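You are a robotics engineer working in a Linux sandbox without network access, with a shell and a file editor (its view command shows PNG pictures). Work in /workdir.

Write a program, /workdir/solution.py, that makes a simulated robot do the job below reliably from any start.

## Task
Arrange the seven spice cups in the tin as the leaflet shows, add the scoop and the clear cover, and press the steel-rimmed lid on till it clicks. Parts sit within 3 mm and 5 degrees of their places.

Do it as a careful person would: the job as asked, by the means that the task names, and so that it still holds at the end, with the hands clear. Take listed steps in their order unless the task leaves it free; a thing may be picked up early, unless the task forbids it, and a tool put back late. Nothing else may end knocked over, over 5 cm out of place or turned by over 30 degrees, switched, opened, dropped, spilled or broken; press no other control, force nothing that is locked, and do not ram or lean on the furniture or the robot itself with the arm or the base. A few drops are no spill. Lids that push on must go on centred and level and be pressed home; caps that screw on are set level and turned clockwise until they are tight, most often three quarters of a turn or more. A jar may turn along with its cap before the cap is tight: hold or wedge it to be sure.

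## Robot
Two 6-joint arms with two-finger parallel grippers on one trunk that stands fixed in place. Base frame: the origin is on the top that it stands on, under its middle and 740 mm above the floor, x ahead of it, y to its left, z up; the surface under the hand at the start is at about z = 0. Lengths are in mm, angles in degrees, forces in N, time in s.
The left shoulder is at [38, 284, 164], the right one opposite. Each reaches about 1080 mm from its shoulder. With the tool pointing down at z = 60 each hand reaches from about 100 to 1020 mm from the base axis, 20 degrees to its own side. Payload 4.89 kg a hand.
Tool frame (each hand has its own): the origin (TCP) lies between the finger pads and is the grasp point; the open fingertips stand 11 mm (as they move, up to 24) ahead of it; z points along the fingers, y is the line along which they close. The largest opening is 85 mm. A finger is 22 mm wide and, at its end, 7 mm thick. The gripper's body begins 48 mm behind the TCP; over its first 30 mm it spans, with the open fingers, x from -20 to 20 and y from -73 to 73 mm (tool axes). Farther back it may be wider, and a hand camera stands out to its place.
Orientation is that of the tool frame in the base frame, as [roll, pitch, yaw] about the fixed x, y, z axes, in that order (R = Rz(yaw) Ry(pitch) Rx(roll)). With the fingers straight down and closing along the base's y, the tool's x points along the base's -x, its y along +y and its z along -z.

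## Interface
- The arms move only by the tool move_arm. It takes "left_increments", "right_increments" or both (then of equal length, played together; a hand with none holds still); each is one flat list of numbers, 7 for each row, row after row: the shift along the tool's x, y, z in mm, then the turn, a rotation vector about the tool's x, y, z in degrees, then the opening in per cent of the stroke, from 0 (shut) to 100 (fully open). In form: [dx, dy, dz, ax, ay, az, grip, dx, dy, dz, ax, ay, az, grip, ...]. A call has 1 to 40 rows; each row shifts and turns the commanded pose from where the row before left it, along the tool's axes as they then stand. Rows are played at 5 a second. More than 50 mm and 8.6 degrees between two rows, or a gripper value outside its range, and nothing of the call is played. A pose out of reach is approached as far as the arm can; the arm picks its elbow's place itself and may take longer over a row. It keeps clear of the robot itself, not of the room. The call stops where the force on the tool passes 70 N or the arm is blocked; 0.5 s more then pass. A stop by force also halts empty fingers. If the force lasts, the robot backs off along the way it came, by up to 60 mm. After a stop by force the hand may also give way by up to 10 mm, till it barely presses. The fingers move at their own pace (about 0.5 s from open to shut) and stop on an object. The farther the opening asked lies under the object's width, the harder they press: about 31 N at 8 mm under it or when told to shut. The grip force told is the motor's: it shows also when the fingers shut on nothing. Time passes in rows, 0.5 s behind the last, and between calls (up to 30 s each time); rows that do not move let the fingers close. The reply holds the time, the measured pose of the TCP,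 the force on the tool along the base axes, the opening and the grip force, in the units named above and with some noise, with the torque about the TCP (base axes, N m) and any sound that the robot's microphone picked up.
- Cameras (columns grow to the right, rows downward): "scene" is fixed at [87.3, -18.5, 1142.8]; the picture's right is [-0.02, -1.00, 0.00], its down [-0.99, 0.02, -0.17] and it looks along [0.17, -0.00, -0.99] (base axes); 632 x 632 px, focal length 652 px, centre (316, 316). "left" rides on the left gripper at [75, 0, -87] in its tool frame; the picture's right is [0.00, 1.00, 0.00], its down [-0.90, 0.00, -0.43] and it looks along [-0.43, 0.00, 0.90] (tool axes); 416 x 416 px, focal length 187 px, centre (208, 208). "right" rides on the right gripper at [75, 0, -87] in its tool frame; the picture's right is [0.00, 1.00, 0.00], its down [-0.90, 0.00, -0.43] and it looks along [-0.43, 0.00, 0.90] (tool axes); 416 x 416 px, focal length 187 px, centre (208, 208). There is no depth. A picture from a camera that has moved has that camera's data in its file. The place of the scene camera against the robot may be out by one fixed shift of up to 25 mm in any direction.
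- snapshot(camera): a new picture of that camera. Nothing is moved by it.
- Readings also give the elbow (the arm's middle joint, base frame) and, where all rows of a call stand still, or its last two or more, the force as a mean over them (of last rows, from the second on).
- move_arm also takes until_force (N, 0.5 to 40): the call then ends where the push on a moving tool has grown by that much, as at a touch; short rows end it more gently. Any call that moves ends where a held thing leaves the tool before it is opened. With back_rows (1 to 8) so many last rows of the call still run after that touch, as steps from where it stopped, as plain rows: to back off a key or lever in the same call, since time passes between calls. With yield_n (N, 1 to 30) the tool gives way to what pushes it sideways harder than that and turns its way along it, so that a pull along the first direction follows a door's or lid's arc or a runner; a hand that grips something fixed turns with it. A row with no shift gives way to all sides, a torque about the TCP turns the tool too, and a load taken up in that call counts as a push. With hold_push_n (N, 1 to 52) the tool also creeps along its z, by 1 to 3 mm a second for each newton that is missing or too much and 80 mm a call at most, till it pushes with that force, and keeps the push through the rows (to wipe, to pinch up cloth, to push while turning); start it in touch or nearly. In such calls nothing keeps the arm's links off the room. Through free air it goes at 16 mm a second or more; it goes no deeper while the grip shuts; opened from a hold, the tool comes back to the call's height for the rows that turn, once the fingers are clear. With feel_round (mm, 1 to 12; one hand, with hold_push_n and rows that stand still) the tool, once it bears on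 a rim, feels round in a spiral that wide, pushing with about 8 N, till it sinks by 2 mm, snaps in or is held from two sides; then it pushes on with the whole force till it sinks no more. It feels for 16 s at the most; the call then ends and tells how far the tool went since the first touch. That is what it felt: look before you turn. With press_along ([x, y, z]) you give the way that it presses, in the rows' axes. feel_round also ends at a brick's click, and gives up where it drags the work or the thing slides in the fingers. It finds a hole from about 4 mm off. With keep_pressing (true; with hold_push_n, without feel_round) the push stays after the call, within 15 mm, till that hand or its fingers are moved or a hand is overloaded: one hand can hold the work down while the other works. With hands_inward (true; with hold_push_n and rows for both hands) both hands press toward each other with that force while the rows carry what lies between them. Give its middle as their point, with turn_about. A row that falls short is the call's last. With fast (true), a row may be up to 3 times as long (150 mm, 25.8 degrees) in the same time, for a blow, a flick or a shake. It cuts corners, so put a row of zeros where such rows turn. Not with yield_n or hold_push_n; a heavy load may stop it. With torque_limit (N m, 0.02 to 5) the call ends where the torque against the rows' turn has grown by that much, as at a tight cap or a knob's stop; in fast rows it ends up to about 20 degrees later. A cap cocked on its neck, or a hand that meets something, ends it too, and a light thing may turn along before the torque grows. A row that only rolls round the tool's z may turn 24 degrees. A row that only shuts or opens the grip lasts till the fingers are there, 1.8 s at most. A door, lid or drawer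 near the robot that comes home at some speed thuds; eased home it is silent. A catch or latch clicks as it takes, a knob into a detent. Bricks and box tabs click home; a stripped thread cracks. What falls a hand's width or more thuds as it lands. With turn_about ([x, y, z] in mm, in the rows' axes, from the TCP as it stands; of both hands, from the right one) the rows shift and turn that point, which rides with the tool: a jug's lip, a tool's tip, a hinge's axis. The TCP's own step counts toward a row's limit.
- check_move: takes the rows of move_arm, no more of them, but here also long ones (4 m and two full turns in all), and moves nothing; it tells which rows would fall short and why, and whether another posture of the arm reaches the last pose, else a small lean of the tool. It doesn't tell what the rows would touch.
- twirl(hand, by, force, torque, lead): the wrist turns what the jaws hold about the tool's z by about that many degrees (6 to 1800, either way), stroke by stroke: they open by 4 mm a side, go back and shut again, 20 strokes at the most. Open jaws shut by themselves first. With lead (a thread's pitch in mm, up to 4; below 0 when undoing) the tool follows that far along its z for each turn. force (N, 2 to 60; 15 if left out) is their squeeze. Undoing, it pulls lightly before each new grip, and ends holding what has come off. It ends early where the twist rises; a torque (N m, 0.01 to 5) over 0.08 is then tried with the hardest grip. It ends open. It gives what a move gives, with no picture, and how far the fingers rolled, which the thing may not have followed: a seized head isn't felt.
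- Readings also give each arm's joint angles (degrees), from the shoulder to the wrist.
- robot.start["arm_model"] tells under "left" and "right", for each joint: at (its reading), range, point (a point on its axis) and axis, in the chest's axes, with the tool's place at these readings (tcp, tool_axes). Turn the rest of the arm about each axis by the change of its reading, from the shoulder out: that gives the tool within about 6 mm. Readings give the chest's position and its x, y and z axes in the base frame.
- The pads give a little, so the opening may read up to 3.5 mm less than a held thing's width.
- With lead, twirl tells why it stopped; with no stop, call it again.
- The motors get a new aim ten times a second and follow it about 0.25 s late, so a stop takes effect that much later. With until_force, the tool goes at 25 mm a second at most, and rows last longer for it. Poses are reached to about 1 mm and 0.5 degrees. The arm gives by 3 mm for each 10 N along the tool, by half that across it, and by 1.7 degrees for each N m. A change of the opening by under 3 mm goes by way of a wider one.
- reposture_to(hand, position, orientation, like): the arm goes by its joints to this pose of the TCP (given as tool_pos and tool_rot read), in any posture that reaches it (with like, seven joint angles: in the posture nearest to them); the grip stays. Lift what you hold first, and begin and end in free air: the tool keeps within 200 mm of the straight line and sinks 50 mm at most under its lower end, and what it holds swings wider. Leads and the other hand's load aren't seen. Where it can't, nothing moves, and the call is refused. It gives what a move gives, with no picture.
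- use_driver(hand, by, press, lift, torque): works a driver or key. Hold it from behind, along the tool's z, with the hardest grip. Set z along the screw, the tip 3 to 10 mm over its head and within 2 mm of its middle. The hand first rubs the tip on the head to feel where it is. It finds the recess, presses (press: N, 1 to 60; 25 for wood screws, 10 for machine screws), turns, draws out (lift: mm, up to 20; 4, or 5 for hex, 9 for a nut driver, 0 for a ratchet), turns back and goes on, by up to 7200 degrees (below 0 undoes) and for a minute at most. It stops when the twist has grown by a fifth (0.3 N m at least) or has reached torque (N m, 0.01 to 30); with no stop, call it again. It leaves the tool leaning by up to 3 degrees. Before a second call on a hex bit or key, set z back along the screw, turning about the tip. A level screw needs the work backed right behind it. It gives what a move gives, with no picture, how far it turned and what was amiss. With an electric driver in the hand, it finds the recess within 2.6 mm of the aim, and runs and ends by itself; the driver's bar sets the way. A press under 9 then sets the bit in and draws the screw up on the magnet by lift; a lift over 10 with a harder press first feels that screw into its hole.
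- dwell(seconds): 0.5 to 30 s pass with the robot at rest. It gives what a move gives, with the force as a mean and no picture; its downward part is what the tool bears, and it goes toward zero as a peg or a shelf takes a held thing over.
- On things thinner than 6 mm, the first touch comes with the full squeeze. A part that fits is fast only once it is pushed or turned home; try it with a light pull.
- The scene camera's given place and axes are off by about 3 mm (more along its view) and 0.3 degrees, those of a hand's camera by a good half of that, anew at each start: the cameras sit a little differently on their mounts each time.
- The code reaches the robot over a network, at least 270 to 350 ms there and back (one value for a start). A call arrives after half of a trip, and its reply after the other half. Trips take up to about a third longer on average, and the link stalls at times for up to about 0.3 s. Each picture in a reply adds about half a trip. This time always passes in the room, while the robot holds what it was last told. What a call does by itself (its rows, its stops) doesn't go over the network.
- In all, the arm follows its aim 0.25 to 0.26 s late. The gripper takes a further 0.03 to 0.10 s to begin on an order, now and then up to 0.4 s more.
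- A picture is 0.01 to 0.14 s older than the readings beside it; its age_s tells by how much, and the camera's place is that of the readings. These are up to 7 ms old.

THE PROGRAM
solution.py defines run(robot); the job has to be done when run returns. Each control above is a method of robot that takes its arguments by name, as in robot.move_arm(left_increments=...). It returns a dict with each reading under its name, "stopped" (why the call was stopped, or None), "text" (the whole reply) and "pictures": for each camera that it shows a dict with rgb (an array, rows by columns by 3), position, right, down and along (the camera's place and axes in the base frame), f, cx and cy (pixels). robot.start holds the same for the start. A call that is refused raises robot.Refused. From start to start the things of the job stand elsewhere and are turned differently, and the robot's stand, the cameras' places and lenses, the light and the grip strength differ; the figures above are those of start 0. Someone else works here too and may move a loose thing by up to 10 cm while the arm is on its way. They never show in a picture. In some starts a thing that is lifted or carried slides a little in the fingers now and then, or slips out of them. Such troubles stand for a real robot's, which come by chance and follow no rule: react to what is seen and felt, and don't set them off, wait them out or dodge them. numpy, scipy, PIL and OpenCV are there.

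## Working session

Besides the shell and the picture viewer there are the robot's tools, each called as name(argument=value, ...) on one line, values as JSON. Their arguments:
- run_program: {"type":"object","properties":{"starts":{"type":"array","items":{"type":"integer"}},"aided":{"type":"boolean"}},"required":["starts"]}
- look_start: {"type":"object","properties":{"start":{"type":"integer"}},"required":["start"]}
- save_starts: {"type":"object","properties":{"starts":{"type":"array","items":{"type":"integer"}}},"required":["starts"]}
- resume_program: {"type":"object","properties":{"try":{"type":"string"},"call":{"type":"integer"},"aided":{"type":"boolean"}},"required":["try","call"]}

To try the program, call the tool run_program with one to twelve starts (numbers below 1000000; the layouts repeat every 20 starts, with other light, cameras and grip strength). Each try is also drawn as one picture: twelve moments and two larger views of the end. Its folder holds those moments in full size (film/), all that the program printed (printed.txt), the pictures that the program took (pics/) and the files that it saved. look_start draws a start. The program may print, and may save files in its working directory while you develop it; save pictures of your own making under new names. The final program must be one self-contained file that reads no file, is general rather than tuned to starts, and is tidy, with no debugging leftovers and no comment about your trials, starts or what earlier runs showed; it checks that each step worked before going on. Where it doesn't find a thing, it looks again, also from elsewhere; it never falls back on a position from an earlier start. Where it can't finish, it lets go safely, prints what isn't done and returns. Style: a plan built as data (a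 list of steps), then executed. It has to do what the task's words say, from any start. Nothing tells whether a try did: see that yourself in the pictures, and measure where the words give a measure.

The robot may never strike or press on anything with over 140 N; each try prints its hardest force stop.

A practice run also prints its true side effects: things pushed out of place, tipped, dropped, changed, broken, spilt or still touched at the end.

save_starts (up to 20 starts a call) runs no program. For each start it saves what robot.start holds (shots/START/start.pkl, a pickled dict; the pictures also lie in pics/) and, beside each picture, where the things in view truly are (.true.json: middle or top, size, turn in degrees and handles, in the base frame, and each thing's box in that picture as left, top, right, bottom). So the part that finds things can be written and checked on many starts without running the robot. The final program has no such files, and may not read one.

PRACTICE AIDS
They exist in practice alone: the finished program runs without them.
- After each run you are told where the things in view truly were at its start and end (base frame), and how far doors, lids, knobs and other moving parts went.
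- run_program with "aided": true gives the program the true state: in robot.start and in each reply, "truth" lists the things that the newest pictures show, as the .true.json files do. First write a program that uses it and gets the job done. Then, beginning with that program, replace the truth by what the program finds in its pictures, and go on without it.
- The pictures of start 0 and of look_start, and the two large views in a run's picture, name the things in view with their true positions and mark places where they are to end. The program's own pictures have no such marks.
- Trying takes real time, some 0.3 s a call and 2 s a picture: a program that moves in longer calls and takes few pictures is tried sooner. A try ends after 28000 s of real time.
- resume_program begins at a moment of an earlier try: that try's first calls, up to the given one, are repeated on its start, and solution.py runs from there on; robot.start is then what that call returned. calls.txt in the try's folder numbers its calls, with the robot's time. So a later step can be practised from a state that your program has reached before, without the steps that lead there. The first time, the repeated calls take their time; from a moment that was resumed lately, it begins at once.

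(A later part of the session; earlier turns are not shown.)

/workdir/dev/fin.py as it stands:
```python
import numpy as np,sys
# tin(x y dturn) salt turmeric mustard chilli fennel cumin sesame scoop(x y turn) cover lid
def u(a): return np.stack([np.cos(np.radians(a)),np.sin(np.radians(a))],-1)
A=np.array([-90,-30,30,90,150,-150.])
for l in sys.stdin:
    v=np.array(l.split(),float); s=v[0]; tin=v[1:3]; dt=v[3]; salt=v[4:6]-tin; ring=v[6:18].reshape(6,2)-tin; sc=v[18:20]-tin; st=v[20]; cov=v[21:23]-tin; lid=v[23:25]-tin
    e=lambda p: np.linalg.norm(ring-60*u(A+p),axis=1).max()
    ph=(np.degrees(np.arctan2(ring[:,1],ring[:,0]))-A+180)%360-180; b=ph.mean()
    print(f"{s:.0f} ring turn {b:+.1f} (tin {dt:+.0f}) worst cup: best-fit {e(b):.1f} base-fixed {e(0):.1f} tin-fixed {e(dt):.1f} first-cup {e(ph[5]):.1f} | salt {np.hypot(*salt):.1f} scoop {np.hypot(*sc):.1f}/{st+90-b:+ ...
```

View /workdir/dev/ends_0.png

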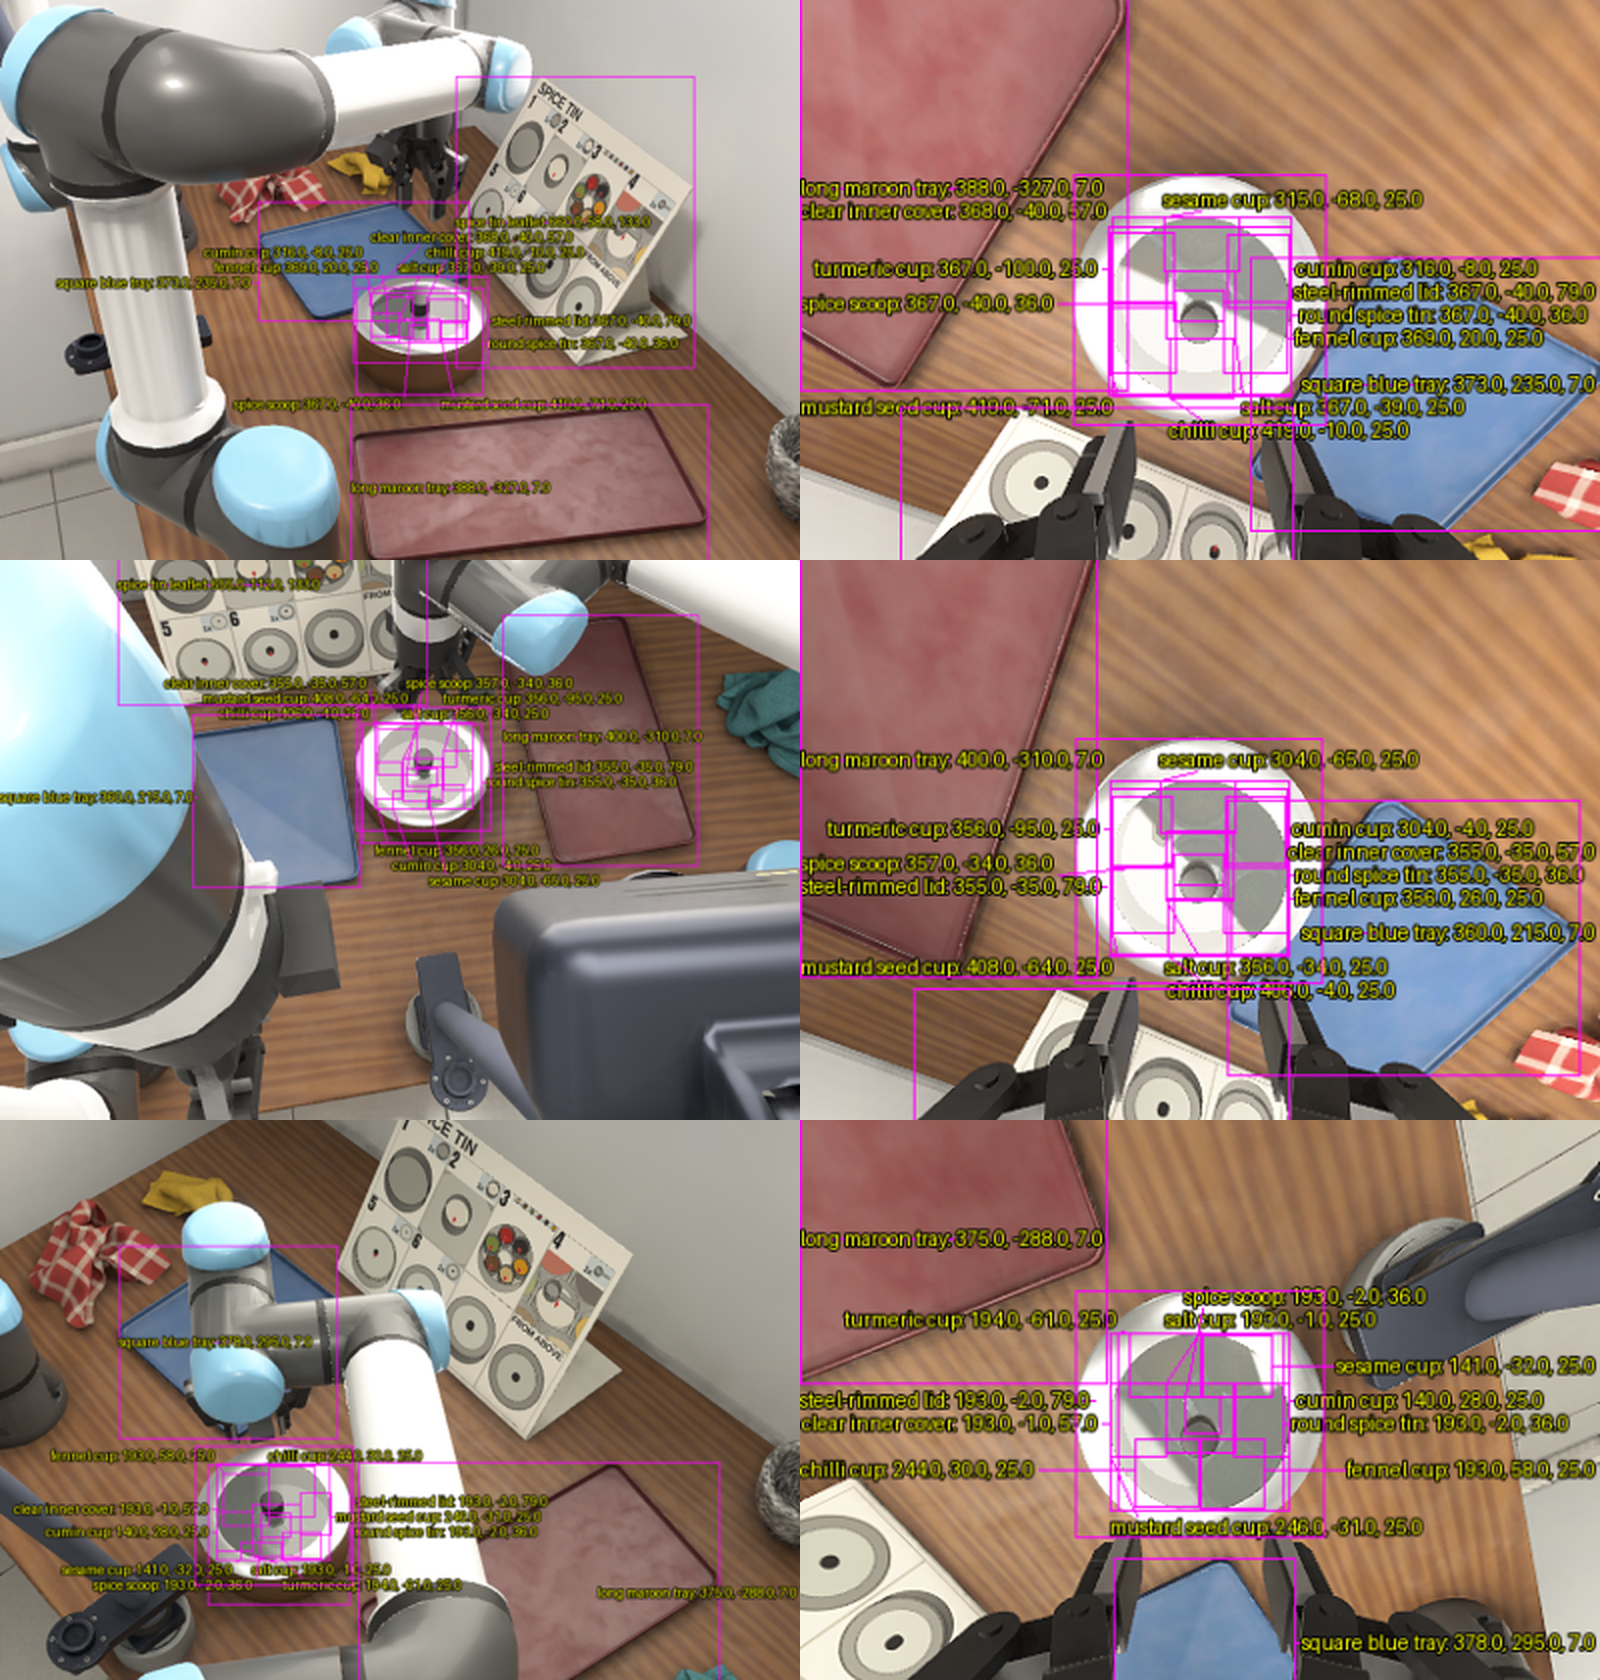

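View /workdir/dev/ends_1.png

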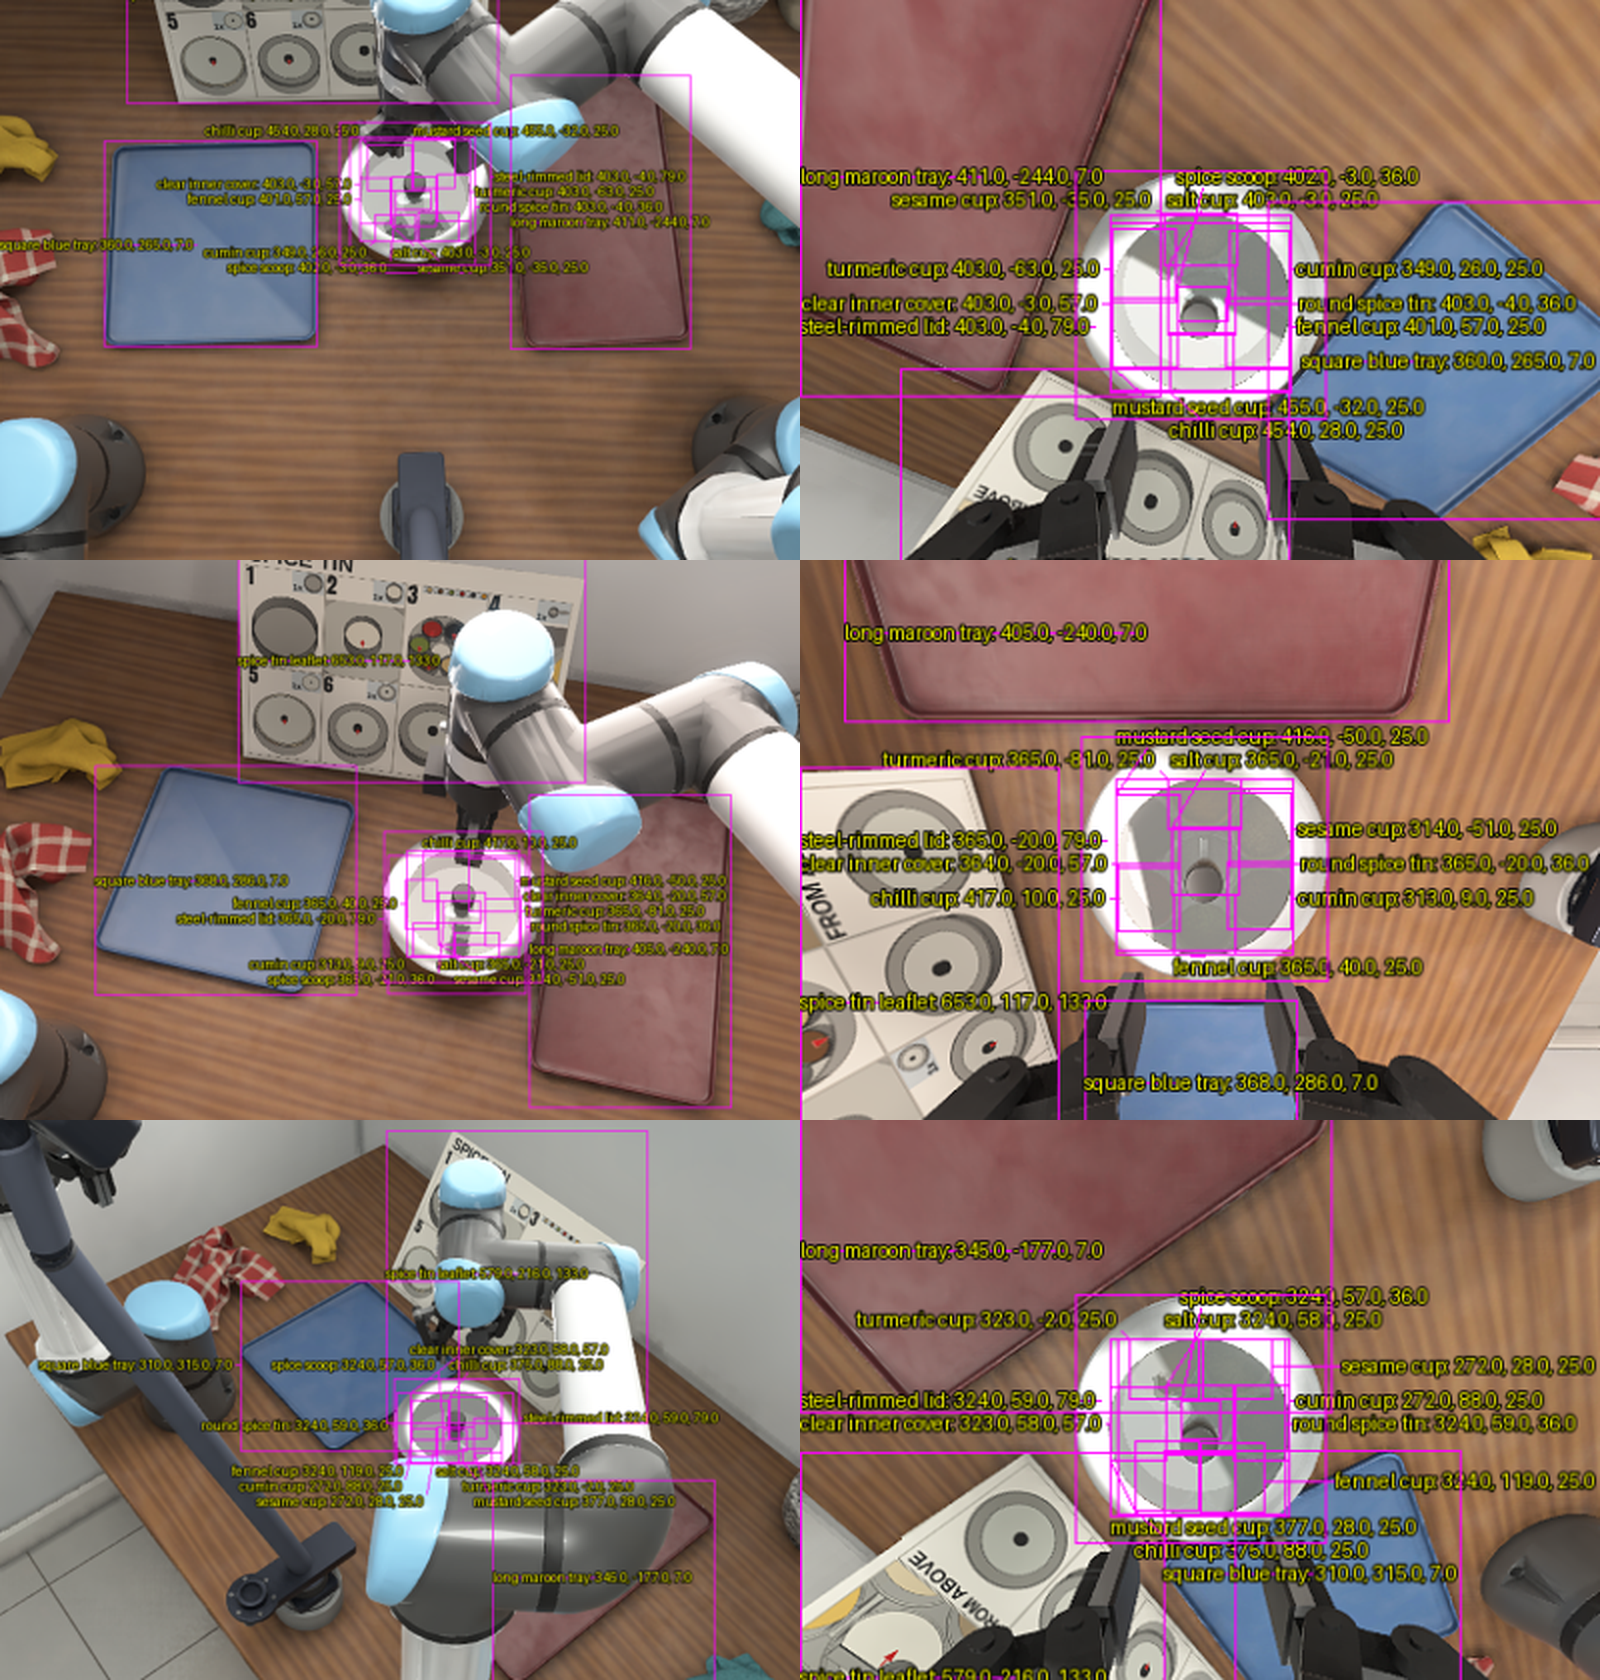

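View /workdir/dev/ends_2.png

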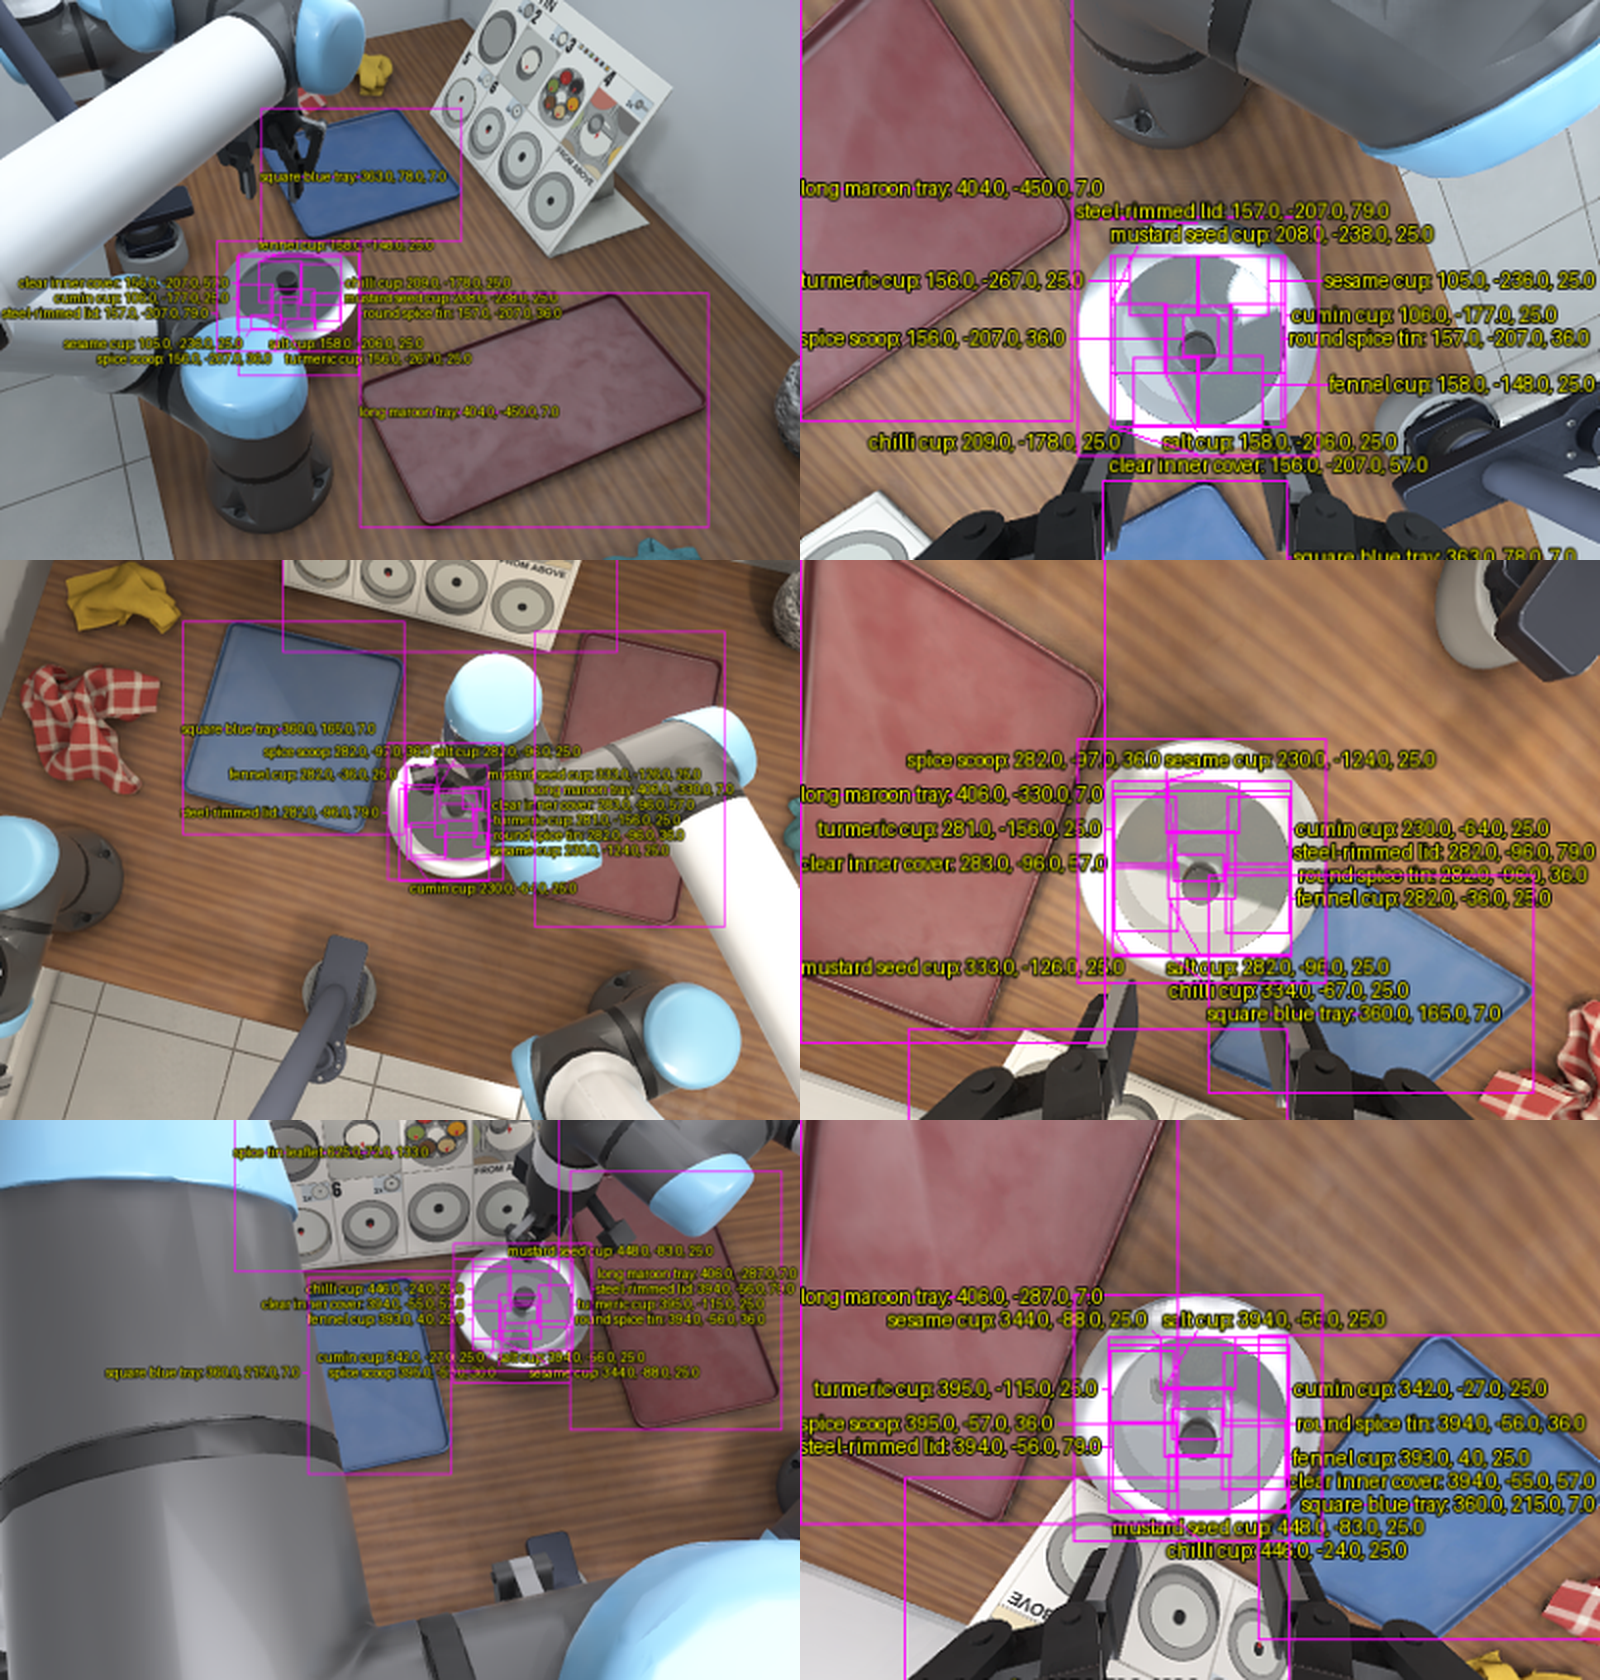

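```bash
cd /workdir/dev; python3 fin.py <<'E' | sed -E 's#/[+-]?nan##'
170 367 -40 0 367 -39 367 -100 419 -71 419 -10 369 20 316 -8 315 -68 367 -40 nan 368 -40 367 -40
171 355 -35 0 356 -34 356 -95 408 -64 408 -4 356 26 304 -4 304 -65 357 -34 nan 355 -35 355 -35
172 193 -2 0 193 -1 194 -61 246 -31 244 30 193 58 140 28 141 -32 193 -2 nan 193 -1 193 -2
173 311 -52 0 311 -52 309 -112 363 -82 363 -21 310 8 258 -22 260 -81 311 -52 nan 311 -52 311 -52
174 403 -4 1 403 -3 403 -63 455 -32 454 28 401 57 349 26 351 -35 402 -3 nan 403 -3 403 -4
175 365 -20 0 365 -21 365 -81 416 -50 417 10 365 40 313 9 314 -51 365 -21 nan 364 -20 365 -20
176 324 59 0 324 58 323 -2 377 28 375 88 324 119 272 88 272 28 324 57 nan 323 58 324 59
177 157 -207 0 158 -206 156 -267 208 -238 209 -178 158 -148 106 -177 105 -236 156 -207 nan 156 -207 157 -207
178 282 -96 0 282 -96 281 -156 333 -126 334 -67 282 -36 230 -64 230 -124 282 -97 nan 283 -96 282 -96
179 394 -56 2 394 -56 395 -115 448 -83 446 -24 393 4 342 -27 344 -88 395 -57 nan 394 -55 394 -56
E
cmp /workdir/solution.py /workdir/runs/048_start179/solution.py && echo unchanged
```

```text
170 ring turn -1.1 (tin +0) worst cup: best-fit 1.1 base-fixed 2.2 tin-fixed 2.2 first-cup 1.8 | salt 1.0 scoop 0.0 cover 1.0 lid 0.0
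171 ring turn +0.1 (tin +0) worst cup: best-fit 1.5 base-fixed 1.4 tin-fixed 1.4 first-cup 1.9 | salt 1.4 scoop 2.2 cover 0.0 lid 0.0
172 ring turn +0.8 (tin +0) worst cup: best-fit 1.4 base-fixed 2.2 tin-fixed 2.2 first-cup 2.2 | salt 1.0 scoop 0.0 cover 1.0 lid 0.0
173 ring turn -0.0 (tin +0) worst cup: best-fit 2.0 base-fixed 2.0 tin-fixed 2.0 first-cup 1.6 | salt 0.0 scoop 0.0 cover 0.0 lid 0.0
174 ring turn +1.2 (tin +1) worst cup: best-fit 1.8 base-fixed 2.2 tin-fixed 1.8 first-cup 1.8 | salt 1.0 scoop 1.4 cover 1.0 lid 0.0
175 ring turn +0.3 (tin +0) worst cup: best-fit 1.1 base-fixed 1.4 tin-fixed 1.4 first-cup 2.0 | salt 1.0 scoop 1.0 cover 1.0 lid 0.0
176 ring turn +0.0 (tin +0) worst cup: best-fit 1.4 base-fixed 1.4 tin-fixed 1.4 first-cup 2.1 | salt 1.0 scoop 2.0 cover 1.4 lid 0.0
177 ring turn -0.9 (tin +0) worst cup: best-fit 1.0 base-fixed 1.4 tin-fixed 1.4 first-cup 1.0 | salt 1.4 scoop 1.0 cover 1.0 lid 0.0
178 ring turn -0.9 (tin +0) worst cup: best-fit 1.3 base-fixed 2.0 tin-fixed 2.0 first-cup 1.8 | salt 0.0 scoop 1.0 cover 1.0 lid 0.0
179 ring turn +1.7 (tin +2) worst cup: best-fit 1.8 base-fixed 3.6 tin-fixed 1.6 first-cup 2.0 | salt 0.0 scoop 1.4 cover 1.0 lid 0.0
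unchanged
```

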